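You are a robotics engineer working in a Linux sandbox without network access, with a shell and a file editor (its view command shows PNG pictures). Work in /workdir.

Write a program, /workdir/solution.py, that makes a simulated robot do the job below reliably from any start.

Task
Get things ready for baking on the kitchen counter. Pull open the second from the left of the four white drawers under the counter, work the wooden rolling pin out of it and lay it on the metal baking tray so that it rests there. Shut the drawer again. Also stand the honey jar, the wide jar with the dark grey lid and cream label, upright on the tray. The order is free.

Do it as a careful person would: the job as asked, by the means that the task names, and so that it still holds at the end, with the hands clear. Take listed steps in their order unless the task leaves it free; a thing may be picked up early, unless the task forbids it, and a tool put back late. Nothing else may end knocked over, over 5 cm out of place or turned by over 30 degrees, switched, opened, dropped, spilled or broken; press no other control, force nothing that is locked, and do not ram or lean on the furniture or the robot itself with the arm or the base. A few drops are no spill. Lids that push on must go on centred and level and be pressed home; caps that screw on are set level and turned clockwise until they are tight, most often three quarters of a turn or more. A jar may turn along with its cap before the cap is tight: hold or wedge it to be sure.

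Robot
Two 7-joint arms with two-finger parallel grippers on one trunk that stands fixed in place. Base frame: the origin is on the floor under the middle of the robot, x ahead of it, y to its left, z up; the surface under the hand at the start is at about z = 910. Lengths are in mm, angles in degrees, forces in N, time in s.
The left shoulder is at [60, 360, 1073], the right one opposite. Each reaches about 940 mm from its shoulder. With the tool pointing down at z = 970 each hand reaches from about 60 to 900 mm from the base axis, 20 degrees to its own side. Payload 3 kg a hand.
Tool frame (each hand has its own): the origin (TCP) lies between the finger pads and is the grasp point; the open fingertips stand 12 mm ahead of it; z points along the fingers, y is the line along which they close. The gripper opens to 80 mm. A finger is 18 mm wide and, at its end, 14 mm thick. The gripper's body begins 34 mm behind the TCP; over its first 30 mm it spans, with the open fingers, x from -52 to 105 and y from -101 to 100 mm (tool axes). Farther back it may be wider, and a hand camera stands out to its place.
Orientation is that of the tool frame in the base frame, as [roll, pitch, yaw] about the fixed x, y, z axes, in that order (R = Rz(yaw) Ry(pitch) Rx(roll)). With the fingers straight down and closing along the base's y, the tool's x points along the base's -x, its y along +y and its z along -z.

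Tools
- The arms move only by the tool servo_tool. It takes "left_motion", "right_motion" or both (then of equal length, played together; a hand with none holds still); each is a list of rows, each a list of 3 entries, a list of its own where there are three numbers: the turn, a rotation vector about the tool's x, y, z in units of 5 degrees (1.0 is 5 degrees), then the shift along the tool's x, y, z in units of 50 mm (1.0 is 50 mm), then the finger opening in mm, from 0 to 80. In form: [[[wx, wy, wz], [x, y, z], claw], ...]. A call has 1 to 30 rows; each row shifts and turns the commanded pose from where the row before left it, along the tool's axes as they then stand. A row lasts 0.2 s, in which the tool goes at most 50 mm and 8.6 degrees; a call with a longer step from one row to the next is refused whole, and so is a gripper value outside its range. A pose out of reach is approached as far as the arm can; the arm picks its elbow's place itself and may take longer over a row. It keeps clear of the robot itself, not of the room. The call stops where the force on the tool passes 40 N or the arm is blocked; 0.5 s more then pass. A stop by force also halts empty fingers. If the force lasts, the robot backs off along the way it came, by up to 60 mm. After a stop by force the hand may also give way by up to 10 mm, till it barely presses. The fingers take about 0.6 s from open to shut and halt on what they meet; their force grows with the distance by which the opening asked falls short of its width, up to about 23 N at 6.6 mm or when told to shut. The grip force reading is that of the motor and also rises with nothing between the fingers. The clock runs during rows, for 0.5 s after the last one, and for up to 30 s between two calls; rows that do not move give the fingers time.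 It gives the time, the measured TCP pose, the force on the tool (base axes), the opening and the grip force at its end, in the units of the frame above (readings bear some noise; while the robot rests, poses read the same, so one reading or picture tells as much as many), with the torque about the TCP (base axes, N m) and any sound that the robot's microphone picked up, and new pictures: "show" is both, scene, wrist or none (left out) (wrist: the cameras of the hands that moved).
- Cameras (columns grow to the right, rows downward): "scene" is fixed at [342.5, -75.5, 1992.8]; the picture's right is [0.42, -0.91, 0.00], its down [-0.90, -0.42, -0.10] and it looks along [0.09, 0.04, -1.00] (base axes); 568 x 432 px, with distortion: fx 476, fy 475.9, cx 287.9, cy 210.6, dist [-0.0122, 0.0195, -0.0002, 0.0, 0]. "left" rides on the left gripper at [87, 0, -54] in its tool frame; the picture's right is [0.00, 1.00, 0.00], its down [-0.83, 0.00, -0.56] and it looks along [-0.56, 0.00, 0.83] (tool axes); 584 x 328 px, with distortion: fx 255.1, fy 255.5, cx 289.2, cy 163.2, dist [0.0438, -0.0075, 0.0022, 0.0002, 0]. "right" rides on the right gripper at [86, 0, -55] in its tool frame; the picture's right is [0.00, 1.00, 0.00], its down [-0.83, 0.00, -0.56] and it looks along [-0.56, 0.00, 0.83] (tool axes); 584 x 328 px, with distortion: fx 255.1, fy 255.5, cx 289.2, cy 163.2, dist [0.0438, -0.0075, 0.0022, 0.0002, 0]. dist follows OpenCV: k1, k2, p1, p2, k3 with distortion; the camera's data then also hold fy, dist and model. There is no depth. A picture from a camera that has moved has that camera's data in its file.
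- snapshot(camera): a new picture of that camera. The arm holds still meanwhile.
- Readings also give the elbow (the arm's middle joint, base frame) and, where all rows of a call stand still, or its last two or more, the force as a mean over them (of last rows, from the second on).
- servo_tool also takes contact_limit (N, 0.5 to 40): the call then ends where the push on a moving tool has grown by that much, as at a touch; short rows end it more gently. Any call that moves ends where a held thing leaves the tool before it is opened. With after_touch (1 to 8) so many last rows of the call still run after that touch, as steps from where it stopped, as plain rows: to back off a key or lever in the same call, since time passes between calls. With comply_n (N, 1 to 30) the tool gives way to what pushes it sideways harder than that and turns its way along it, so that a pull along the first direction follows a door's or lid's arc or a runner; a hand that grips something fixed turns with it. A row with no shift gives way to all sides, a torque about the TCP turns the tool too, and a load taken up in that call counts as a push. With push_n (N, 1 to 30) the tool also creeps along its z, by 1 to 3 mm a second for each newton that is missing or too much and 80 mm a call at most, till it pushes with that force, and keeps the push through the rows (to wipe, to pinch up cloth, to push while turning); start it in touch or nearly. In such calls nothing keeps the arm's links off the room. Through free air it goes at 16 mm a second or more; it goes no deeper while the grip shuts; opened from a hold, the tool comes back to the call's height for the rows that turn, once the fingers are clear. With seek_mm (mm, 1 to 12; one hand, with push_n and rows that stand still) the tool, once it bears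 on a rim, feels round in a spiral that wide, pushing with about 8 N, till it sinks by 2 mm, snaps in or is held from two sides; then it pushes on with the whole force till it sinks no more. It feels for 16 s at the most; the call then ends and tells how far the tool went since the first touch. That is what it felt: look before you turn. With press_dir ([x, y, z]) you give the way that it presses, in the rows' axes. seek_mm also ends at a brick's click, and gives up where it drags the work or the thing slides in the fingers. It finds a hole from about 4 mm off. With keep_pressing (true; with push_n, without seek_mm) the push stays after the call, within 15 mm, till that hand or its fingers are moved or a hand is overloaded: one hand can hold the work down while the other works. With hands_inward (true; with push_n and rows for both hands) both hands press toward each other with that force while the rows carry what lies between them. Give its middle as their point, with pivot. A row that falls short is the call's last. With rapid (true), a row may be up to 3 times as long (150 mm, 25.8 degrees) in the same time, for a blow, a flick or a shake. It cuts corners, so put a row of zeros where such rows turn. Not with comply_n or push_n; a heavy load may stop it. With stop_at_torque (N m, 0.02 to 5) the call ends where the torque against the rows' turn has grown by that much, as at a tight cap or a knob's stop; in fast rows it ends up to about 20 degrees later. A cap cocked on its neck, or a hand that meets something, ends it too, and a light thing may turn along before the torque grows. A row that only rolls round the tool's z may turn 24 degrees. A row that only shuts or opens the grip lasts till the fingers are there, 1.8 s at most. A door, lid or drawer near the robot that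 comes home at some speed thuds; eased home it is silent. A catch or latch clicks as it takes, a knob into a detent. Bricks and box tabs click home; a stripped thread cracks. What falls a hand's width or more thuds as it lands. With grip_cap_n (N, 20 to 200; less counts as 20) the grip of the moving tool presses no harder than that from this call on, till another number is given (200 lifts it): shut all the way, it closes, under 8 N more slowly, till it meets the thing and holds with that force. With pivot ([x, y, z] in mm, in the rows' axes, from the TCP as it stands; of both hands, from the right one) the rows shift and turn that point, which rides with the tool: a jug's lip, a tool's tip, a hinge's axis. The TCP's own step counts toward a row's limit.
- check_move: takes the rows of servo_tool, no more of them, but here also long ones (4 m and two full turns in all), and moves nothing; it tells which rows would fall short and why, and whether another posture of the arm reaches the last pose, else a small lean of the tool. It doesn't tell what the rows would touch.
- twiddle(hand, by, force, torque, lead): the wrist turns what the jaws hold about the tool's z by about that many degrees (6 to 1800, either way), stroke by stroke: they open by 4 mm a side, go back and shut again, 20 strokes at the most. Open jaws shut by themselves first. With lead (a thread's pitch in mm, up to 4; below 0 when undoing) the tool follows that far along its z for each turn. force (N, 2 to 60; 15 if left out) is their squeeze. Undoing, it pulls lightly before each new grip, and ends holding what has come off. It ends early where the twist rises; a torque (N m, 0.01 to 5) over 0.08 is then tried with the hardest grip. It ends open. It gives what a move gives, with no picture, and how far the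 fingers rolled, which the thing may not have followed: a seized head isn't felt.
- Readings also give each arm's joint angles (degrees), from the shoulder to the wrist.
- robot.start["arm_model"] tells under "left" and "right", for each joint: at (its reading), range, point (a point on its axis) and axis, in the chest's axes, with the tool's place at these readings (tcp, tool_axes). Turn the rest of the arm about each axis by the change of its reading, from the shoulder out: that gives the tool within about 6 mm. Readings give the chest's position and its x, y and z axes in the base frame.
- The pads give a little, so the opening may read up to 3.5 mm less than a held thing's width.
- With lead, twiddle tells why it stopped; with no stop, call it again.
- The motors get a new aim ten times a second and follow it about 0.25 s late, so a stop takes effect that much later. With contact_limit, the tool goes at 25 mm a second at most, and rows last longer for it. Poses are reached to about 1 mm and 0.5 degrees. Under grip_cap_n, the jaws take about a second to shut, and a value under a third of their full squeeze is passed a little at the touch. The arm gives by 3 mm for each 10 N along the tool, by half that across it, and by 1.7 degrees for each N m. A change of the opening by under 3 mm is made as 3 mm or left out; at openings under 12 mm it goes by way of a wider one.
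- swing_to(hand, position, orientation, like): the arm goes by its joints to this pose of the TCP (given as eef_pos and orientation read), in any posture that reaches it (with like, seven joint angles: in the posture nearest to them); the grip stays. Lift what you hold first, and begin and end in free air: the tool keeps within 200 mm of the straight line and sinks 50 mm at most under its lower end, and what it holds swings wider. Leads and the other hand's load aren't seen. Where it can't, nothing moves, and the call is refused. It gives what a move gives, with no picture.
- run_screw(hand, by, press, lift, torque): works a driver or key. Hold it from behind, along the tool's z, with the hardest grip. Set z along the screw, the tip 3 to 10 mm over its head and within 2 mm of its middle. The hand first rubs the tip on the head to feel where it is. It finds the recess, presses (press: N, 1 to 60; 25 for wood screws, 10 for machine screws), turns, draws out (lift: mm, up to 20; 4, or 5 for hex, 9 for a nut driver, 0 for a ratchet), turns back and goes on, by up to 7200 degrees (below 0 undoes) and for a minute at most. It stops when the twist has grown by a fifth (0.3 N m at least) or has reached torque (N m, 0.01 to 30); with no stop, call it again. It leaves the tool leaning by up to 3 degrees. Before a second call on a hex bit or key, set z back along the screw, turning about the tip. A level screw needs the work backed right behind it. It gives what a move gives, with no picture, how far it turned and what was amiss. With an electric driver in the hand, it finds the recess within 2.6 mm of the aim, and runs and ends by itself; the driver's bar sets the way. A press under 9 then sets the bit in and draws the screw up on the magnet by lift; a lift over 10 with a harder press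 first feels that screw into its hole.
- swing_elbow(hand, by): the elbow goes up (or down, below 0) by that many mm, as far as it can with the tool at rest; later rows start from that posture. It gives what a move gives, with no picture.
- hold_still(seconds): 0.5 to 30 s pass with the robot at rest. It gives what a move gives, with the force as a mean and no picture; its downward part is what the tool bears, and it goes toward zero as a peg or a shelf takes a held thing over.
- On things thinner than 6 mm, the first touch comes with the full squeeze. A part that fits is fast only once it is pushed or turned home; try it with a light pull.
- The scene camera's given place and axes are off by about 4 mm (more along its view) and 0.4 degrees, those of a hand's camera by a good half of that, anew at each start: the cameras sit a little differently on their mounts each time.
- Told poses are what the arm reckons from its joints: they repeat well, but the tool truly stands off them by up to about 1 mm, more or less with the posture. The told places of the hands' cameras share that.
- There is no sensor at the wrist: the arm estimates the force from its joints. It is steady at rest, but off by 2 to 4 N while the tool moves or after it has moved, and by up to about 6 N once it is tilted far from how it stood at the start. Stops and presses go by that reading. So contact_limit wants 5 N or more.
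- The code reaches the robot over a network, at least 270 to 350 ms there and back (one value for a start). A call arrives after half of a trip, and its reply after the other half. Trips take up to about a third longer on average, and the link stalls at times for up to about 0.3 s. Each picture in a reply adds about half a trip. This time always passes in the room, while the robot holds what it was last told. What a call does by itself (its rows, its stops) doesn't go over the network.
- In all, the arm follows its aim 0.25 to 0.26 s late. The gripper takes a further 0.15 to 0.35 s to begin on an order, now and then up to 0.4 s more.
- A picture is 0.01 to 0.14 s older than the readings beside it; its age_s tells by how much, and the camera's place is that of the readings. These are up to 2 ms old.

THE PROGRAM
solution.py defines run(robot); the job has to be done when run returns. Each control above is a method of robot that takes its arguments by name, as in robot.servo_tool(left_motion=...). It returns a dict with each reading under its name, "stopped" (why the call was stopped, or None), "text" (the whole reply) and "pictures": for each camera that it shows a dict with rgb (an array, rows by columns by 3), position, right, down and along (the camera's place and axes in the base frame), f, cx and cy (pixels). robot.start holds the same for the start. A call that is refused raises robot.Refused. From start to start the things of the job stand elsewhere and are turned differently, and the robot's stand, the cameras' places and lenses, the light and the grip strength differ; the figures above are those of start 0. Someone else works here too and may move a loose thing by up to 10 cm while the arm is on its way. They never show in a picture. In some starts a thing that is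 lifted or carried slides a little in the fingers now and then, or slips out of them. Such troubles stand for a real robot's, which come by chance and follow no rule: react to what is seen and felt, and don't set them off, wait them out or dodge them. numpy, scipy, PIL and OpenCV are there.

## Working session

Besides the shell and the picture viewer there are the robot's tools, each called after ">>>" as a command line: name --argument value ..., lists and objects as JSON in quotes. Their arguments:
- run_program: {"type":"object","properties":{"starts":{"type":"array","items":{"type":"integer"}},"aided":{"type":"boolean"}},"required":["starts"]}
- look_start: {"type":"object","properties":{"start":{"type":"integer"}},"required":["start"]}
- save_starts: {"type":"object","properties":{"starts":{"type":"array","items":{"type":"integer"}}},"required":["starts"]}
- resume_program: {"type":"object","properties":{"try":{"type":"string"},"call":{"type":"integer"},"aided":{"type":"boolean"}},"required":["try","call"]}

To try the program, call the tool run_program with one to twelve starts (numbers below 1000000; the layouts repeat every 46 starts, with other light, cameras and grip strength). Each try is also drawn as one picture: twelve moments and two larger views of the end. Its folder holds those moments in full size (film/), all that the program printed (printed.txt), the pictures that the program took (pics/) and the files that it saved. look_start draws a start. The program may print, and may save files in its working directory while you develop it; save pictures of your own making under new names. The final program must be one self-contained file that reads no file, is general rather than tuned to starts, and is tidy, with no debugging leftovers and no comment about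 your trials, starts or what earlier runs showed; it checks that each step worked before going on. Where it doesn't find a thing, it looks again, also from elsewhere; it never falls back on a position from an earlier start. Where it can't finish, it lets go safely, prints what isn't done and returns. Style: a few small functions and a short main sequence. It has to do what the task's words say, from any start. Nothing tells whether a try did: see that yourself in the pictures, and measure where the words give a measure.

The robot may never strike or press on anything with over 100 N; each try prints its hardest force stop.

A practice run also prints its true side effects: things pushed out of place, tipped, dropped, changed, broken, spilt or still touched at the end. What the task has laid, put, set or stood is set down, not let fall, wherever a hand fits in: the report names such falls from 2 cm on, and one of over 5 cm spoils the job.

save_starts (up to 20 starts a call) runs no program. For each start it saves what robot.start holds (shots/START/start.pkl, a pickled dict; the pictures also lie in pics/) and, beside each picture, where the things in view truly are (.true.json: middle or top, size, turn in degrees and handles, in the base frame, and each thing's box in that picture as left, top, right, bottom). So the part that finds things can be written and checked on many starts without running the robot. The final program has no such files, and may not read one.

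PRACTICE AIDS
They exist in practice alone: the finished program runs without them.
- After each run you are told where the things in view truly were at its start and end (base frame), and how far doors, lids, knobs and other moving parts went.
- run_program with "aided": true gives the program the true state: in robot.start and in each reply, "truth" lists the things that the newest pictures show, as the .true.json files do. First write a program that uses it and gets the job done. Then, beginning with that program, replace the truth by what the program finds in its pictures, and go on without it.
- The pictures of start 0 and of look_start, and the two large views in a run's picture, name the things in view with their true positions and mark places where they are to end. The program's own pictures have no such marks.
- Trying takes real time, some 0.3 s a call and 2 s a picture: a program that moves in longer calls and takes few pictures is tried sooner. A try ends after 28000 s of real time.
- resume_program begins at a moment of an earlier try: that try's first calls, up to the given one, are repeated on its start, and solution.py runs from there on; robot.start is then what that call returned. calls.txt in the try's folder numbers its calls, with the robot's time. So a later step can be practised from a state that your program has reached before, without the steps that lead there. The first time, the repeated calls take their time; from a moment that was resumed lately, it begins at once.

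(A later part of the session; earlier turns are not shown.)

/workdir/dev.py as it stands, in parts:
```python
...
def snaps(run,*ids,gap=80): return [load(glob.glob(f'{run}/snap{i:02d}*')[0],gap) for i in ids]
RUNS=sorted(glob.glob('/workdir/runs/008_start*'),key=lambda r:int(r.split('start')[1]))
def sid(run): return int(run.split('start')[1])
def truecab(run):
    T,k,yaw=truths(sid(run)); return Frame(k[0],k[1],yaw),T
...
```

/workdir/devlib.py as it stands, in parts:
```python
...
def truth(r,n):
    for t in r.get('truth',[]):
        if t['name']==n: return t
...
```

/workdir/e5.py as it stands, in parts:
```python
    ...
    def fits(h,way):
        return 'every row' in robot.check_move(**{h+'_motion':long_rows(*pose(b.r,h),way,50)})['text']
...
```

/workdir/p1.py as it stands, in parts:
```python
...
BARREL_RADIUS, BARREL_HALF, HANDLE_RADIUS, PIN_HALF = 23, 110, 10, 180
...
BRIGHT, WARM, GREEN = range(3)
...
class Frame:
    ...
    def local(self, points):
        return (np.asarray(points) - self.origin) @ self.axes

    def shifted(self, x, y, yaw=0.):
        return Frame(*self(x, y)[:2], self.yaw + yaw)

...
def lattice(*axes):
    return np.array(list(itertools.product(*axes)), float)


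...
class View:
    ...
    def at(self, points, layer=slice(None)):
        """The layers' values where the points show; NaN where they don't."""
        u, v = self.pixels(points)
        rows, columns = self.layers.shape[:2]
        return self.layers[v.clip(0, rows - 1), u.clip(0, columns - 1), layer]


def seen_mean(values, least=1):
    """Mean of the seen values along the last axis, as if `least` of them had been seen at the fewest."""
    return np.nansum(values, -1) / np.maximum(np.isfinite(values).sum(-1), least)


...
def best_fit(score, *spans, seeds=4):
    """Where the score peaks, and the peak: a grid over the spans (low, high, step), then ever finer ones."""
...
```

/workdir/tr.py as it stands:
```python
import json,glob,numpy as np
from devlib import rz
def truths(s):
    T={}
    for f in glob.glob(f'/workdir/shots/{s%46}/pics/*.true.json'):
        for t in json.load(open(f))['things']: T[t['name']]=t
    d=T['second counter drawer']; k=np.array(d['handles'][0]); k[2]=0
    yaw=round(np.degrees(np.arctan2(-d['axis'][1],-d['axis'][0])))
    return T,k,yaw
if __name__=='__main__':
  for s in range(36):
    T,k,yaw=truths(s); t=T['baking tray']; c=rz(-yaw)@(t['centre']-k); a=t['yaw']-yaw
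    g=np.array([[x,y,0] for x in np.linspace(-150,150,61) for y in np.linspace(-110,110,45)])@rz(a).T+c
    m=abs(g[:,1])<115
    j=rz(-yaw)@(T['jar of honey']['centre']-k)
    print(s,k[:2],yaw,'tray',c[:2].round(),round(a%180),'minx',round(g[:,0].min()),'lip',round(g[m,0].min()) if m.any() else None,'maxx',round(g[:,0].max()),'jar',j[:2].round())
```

View /workdir/v/t.png

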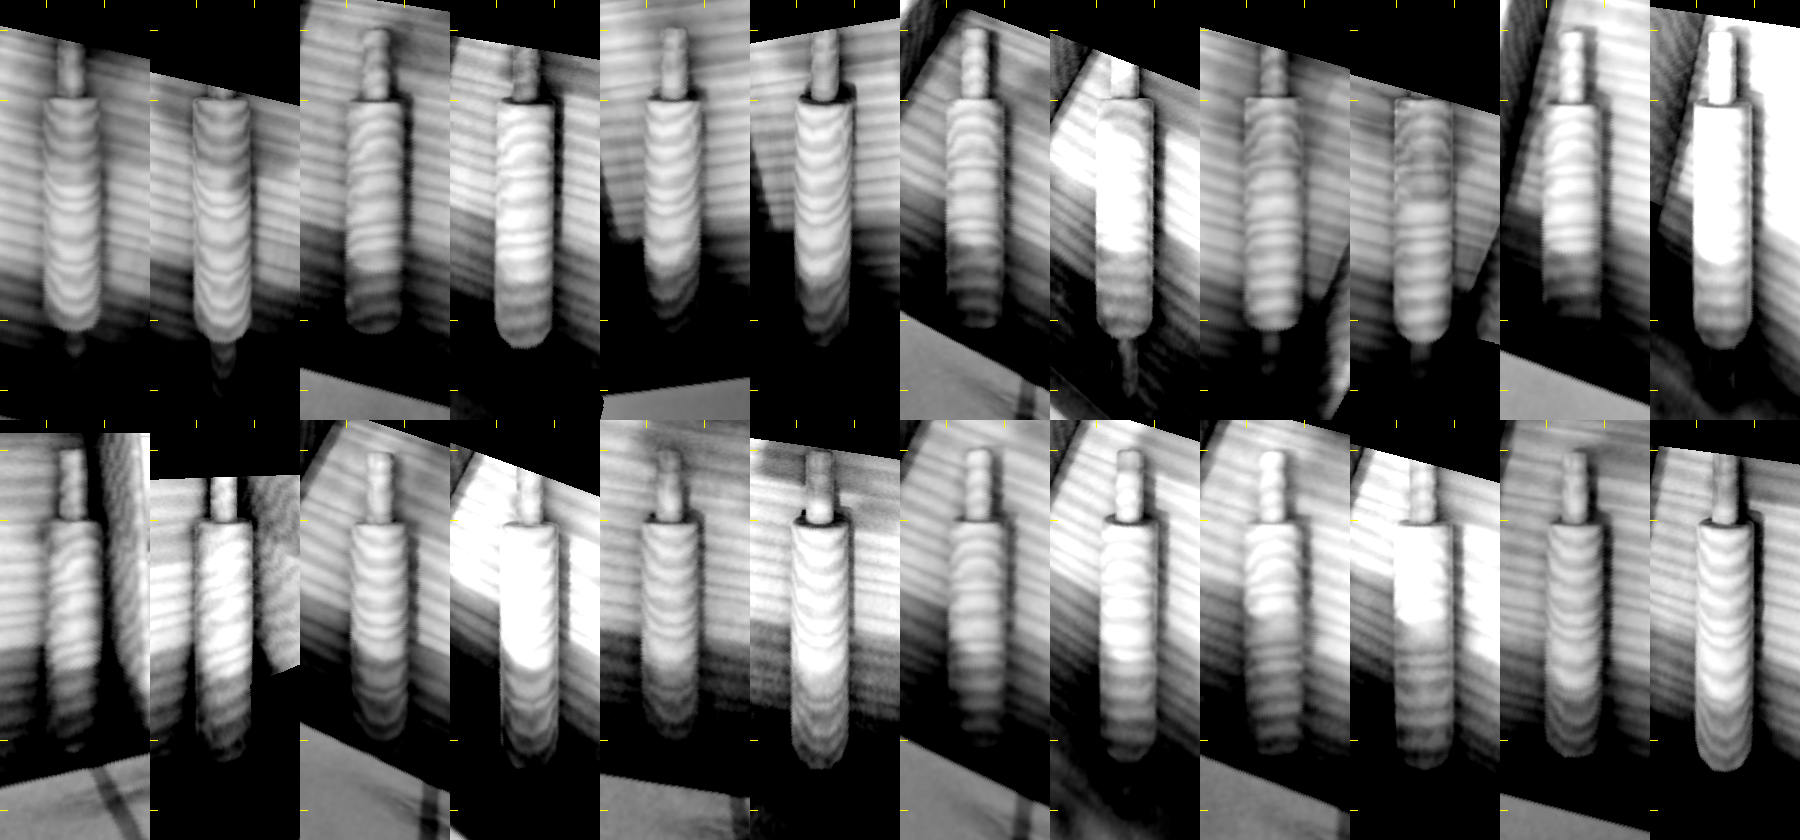

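```bash
cd /workdir; cat >> p1.py <<'E'


def pin_axis(yaw, pitch=0.):
    yaw, pitch = np.radians(yaw), np.radians(pitch)
    return np.stack([np.cos(yaw) * np.cos(pitch), np.sin(yaw) * np.cos(pitch), -np.sin(pitch)], -1)


def pin_score(view, middles, axes):
    """The pin's outline: lighter or warmer inside than just beyond, along its sides and at the barrel's ends."""
    across = np.cross(view.eye - middles, axes)
    across /= np.linalg.norm(across, axis=1, keepdims=True)
    facing = np.cross(axes, across)

    def step(inside, outside):
        a, b = [view.at(middles[:, None] + places @ np.stack([axes, across, facing], 1)) for places in (inside, outside)]
        return np.tanh((a - b)[..., BRIGHT] / .3 + np.maximum((a - b)[..., WARM], 0) / .3)
    stations = np.r_[np.arange(-102, 103, 12), np.arange(120, 175, 10), -np.arange(120, 175, 10)]
    radii = np.where(abs(stations) < BARREL_HALF, BARREL_RADIUS, HANDLE_RADIUS)
    left, right = [step(np.c_[stations, side * radii * .6, radii * .8], np.c_[stations, side * (radii + 1.5), 0 * radii]) for side in (1, -1)]
    shoulders = lattice([-1, 1], [-17, -14, 14, 17], [1])
    ends = step(shoulders * [BARREL_HALF - 5, 1, 16], shoulders * [BARREL_HALF + 4, 1, 16])
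    return seen_mean(left + right + np.minimum(left, right), 20) / 3 + seen_mean(ends, 4) / 5


def find_pin(views, frame, x, y, yaw, z, pitch=(0, 0, 1)):
    """The pin's middle, yaw and pitch in the frame, searched over the spans given, and how well it fits."""
    def score(poses):
        middles, axes = poses[:, :3] @ frame.axes.T + frame.origin, pin_axis(poses[:, 3] + frame.yaw, poses[:, 4])
        return np.mean([pin_score(view, middles, axes) for view in views], 0)
    return best_fit(score, x, y, z, yaw, pitch)
E
cat > t10.py <<'E'
from dev import *
import time,warnings; warnings.simplefilter('ignore')
for run in RUNS:
    K,T=truecab(run); V=snaps(run,11,12); t0=time.time()
    p=V[0].truth['rolling pin']; D=K.shifted(-V[0].truth['second counter drawer']['now'],0)
    tr=np.r_[D.local(p['centre']),(p['yaw']-K.yaw)%180-90,0]
    out=[]
    for vs in (V[:1],V[1:],V):
        b,val=find_pin(vs,D,(205,335,10),(-102,102,6),(-36,36,3),(724,724,1)); out+=[(b-tr)[[0,1,3]],round(val,2)]
    print(sid(run),tr,*out,round(time.time()-t0,1))
E
python t10.py
```

```text
3 [227.3  27.  724.   16.    0. ] [-3.6 -3.8  0.1] 0.85 [ 0.2 -3.   0.5] 0.85 [ 0.2 -3.   0.5] 0.84 0.6
4 [273.3  -9.  724.   12.    0. ] [ 0.5 -0.7 -0.8] 0.82 [ 0.5 -0.7 -0.4] 0.82 [ 0.5 -0.7 -0.8] 0.82 0.6
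6 [287.2 -56.  724.  -12.    0. ] [-4.7 -1.  -0.4] 0.94 [-5.9 -1.  -0.4] 0.92 [-5.9 -1.  -0.4] 0.93 0.6
9 [245.2 -11.  724.   27.    0. ] [-0.2 -1.   0. ] 0.87 [-1.4 -3.2  0. ] 0.87 [-1.5 -2.5 -0.4] 0.86 0.6
10 [222.3  48.  724.   19.    0. ] [ 1.4 -1.5 -0.2] 0.93 [ 0.2 -1.5 -0.2] 0.87 [ 0.2 -2.2 -0.2] 0.9 0.6
15 [302.1 -58.  724.   11.    0. ] [ 1.7 -2.7  0.2] 0.88 [ 1.7 -2.7  0.2] 0.91 [ 1.7 -2.7  0.2] 0.9 0.6
17 [263.3  94.8 724.   -3.    0. ] [-5.8 -1.   0. ] 0.95 [-3.3 -1.8 -0.4] 1.02 [-4.5 -1.8 -0.4] 0.97 0.6
26 [258.2   8.  724.   25.    0. ] [ 3.1  4.8 -0.2] 0.79 [ 1.8  4.8 -0.6] 0.78 [ 3.   5.5 -0.2] 0.78 0.6
28 [291.3  23.  724.   10.    0. ] [-2.6 -5.7 -0.2] 0.85 [ 0.  -4.3  0.1] 0.84 [-2.5 -5.   0.1] 0.83 0.6
29 [307.   8. 724.  22.   0.] [-4.5 -0.5 -1. ] 0.77 [-7.   0.2 -1. ] 0.8 [-5.8 -0.5 -0.6] 0.77 0.6
33 [268.1  -2.8 724.   19.    0. ] [-0.6 -1.7  0.9] 0.85 [ 1.9 -0.2 -0.2] 0.74 [ 3.2 -0.2  0.1] 0.78 0.6
47 [286.3 -21.2 724.   10.    0. ] [ 3.7 -0.5 -0.2] 0.87 [ 2.5  0.2 -0.6] 0.82 [ 3.7  0.2 -0.2] 0.84 0.6
```

```bash
cd /workdir; ls runs/008_start3/film; python - <<'E'
import cv2,glob
f=sorted(glob.glob('runs/008_start3/film/*')); print([cv2.imread(x).shape for x in f if x.endswith('png')][:3])
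E
```

```text
00_0s.png
01_5s.png
02_14s.png
03_20s.png
04_27s.png
05_32s.png
06_47s.png
07_54s.png
08_60s.png
09_66s.png
10_71s.png
11_72s.png
[(400, 640, 3), (400, 640, 3), (400, 640, 3)]
```

View /workdir/runs/008_start3/film.png

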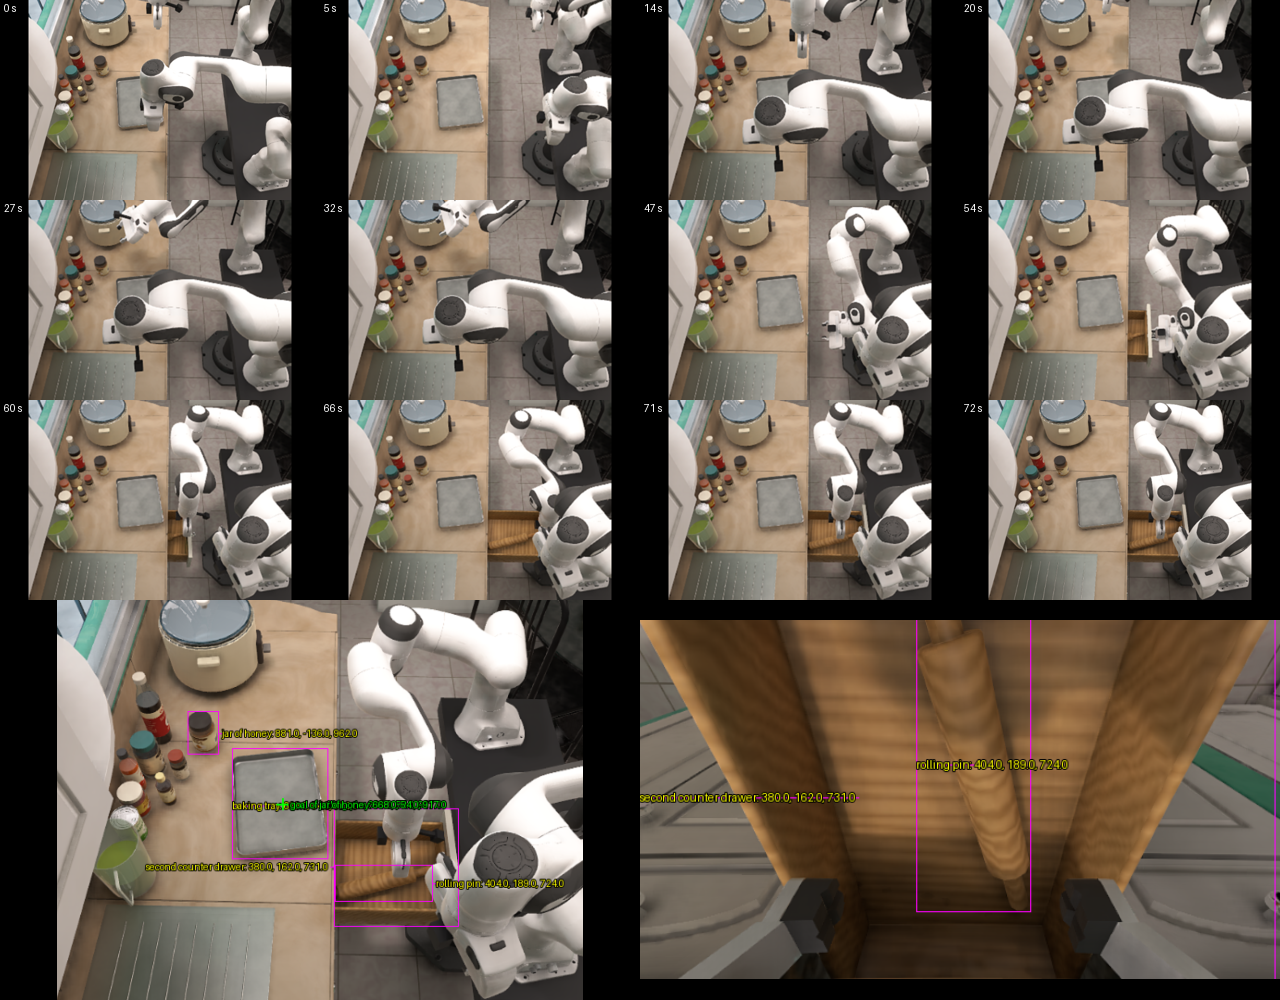

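```bash
cd /workdir; df -h . | tail -1; for r in runs/008*; do tail -n 12 $r/printed.txt | grep -E "^F|knob by|hook by" | tr '\n' ' '; echo; done; ls runs/008_start3/pics | head -8; cat runs/008_start3/pics/$(ls runs/008_start3/pics | grep json | sed -n 7p) | head -c 700; echo; head -20 runs/008_start3/calls.txt | cut -c1-200
```

```text
/dev/vda        252G  1.8G   80G   3% /
knob by right 15 True F [2.5, -1.8, -3.1] smax 343 343.3 PIN [222.  48. 724.] 19.0 [46.0, 360.0, 46.0] 
knob by right 15 True F [-0.8, -4.0, 1.2] smax 355 354.1 PIN [302. -58. 724.] 11.0 [46.0, 360.0, 46.0] 
knob by right 15 True F [6.1, 2.9, 0.5] smax 317 315.6 PIN [263.  95. 724.] -3.0 [46.0, 360.0, 46.0] 
knob by right 30 True F [1.2, -4.0, 1.5] smax 293 293.2 PIN [258.   8. 724.] 25.0 [46.0, 360.0, 46.0] 
knob by right 0 True F [4.6, 0.6, 2.6] smax 343 342.3 PIN [291.  23. 724.] 10.0 [46.0, 360.0, 46.0] 
knob by right 15 True F [4.1, 4.6, -1.6] smax 343 343.0 PIN [307.   8. 724.] 22.0 [46.0, 360.0, 46.0] 
knob by right 15 True F [-0.1, 0.7, -2.0] smax 343 341.3 PIN [227.  27. 724.] 16.0 [46.0, 360.0, 46.0] 
knob by right 15 True F [3.6, -1.3, 3.3] smax 317 316.2 PIN [268.  -3. 724.] 19.0 [46.0, 360.0, 46.0] 
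knob by right 15 True F [3.5, 0.2, 0.8] smax 343 343.3 PIN [273.  -9. 724.] 12.0 [46.0, 360.0, 46.0] 
knob by left -15 True F [1.3, 0.8, 1.9] smax 355 355.6 PIN [286. -21. 724.] 10.0 [46.0, 360.0, 46.0] 
knob by right 15 True F [1.1, 0.8, -0.1] smax 355 355.2 PIN [287. -56. 724.] -12.0 [46.0, 360.0, 46.0] 
knob by right 15 True F [1.2, 6.5, -1.9] smax 293 293.2 PIN [245. -11. 724.] 27.0 [46.0, 360.0, 46.0] 
000_left.json
000_left.png
000_right.json
000_right.png
000_scene.json
000_scene.png
004_left.json
004_left.png
{"position": [542.8, -67.8, 1282.1], "right": [-0.0025, 1.0, 0.0027], "down": [0.6707, -0.0002, 0.7417], "along": [0.7417, 0.0036, -0.6707], "f": 255.1, "cx": 289.2, "cy": 163.2, "fy": 255.5, "dist": [0.0438, -0.0075, 0.0022, 0.0002, 0], "model": "radial", "age_s": 0.017}
1 2.3 s servo_tool
2 5.5 s servo_tool
3 5.8 s snapshot
4 6.3 s snapshot
5 10.0 s swing_to
6 13.7 s servo_tool
7 14.0 s snapshot
8 16.4 s servo_tool
9 16.8 s snapshot
10 19.6 s servo_tool
11 19.9 s snapshot
12 20.4 s snapshot
13 26.6 s swing_to
14 27.0 s snapshot
15 28.8 s servo_tool
16 29.1 s snapshot
17 29.7 s snapshot
18 31.8 s servo_tool
19 36.8 s swing_to
20 40.2 s swing_to
```

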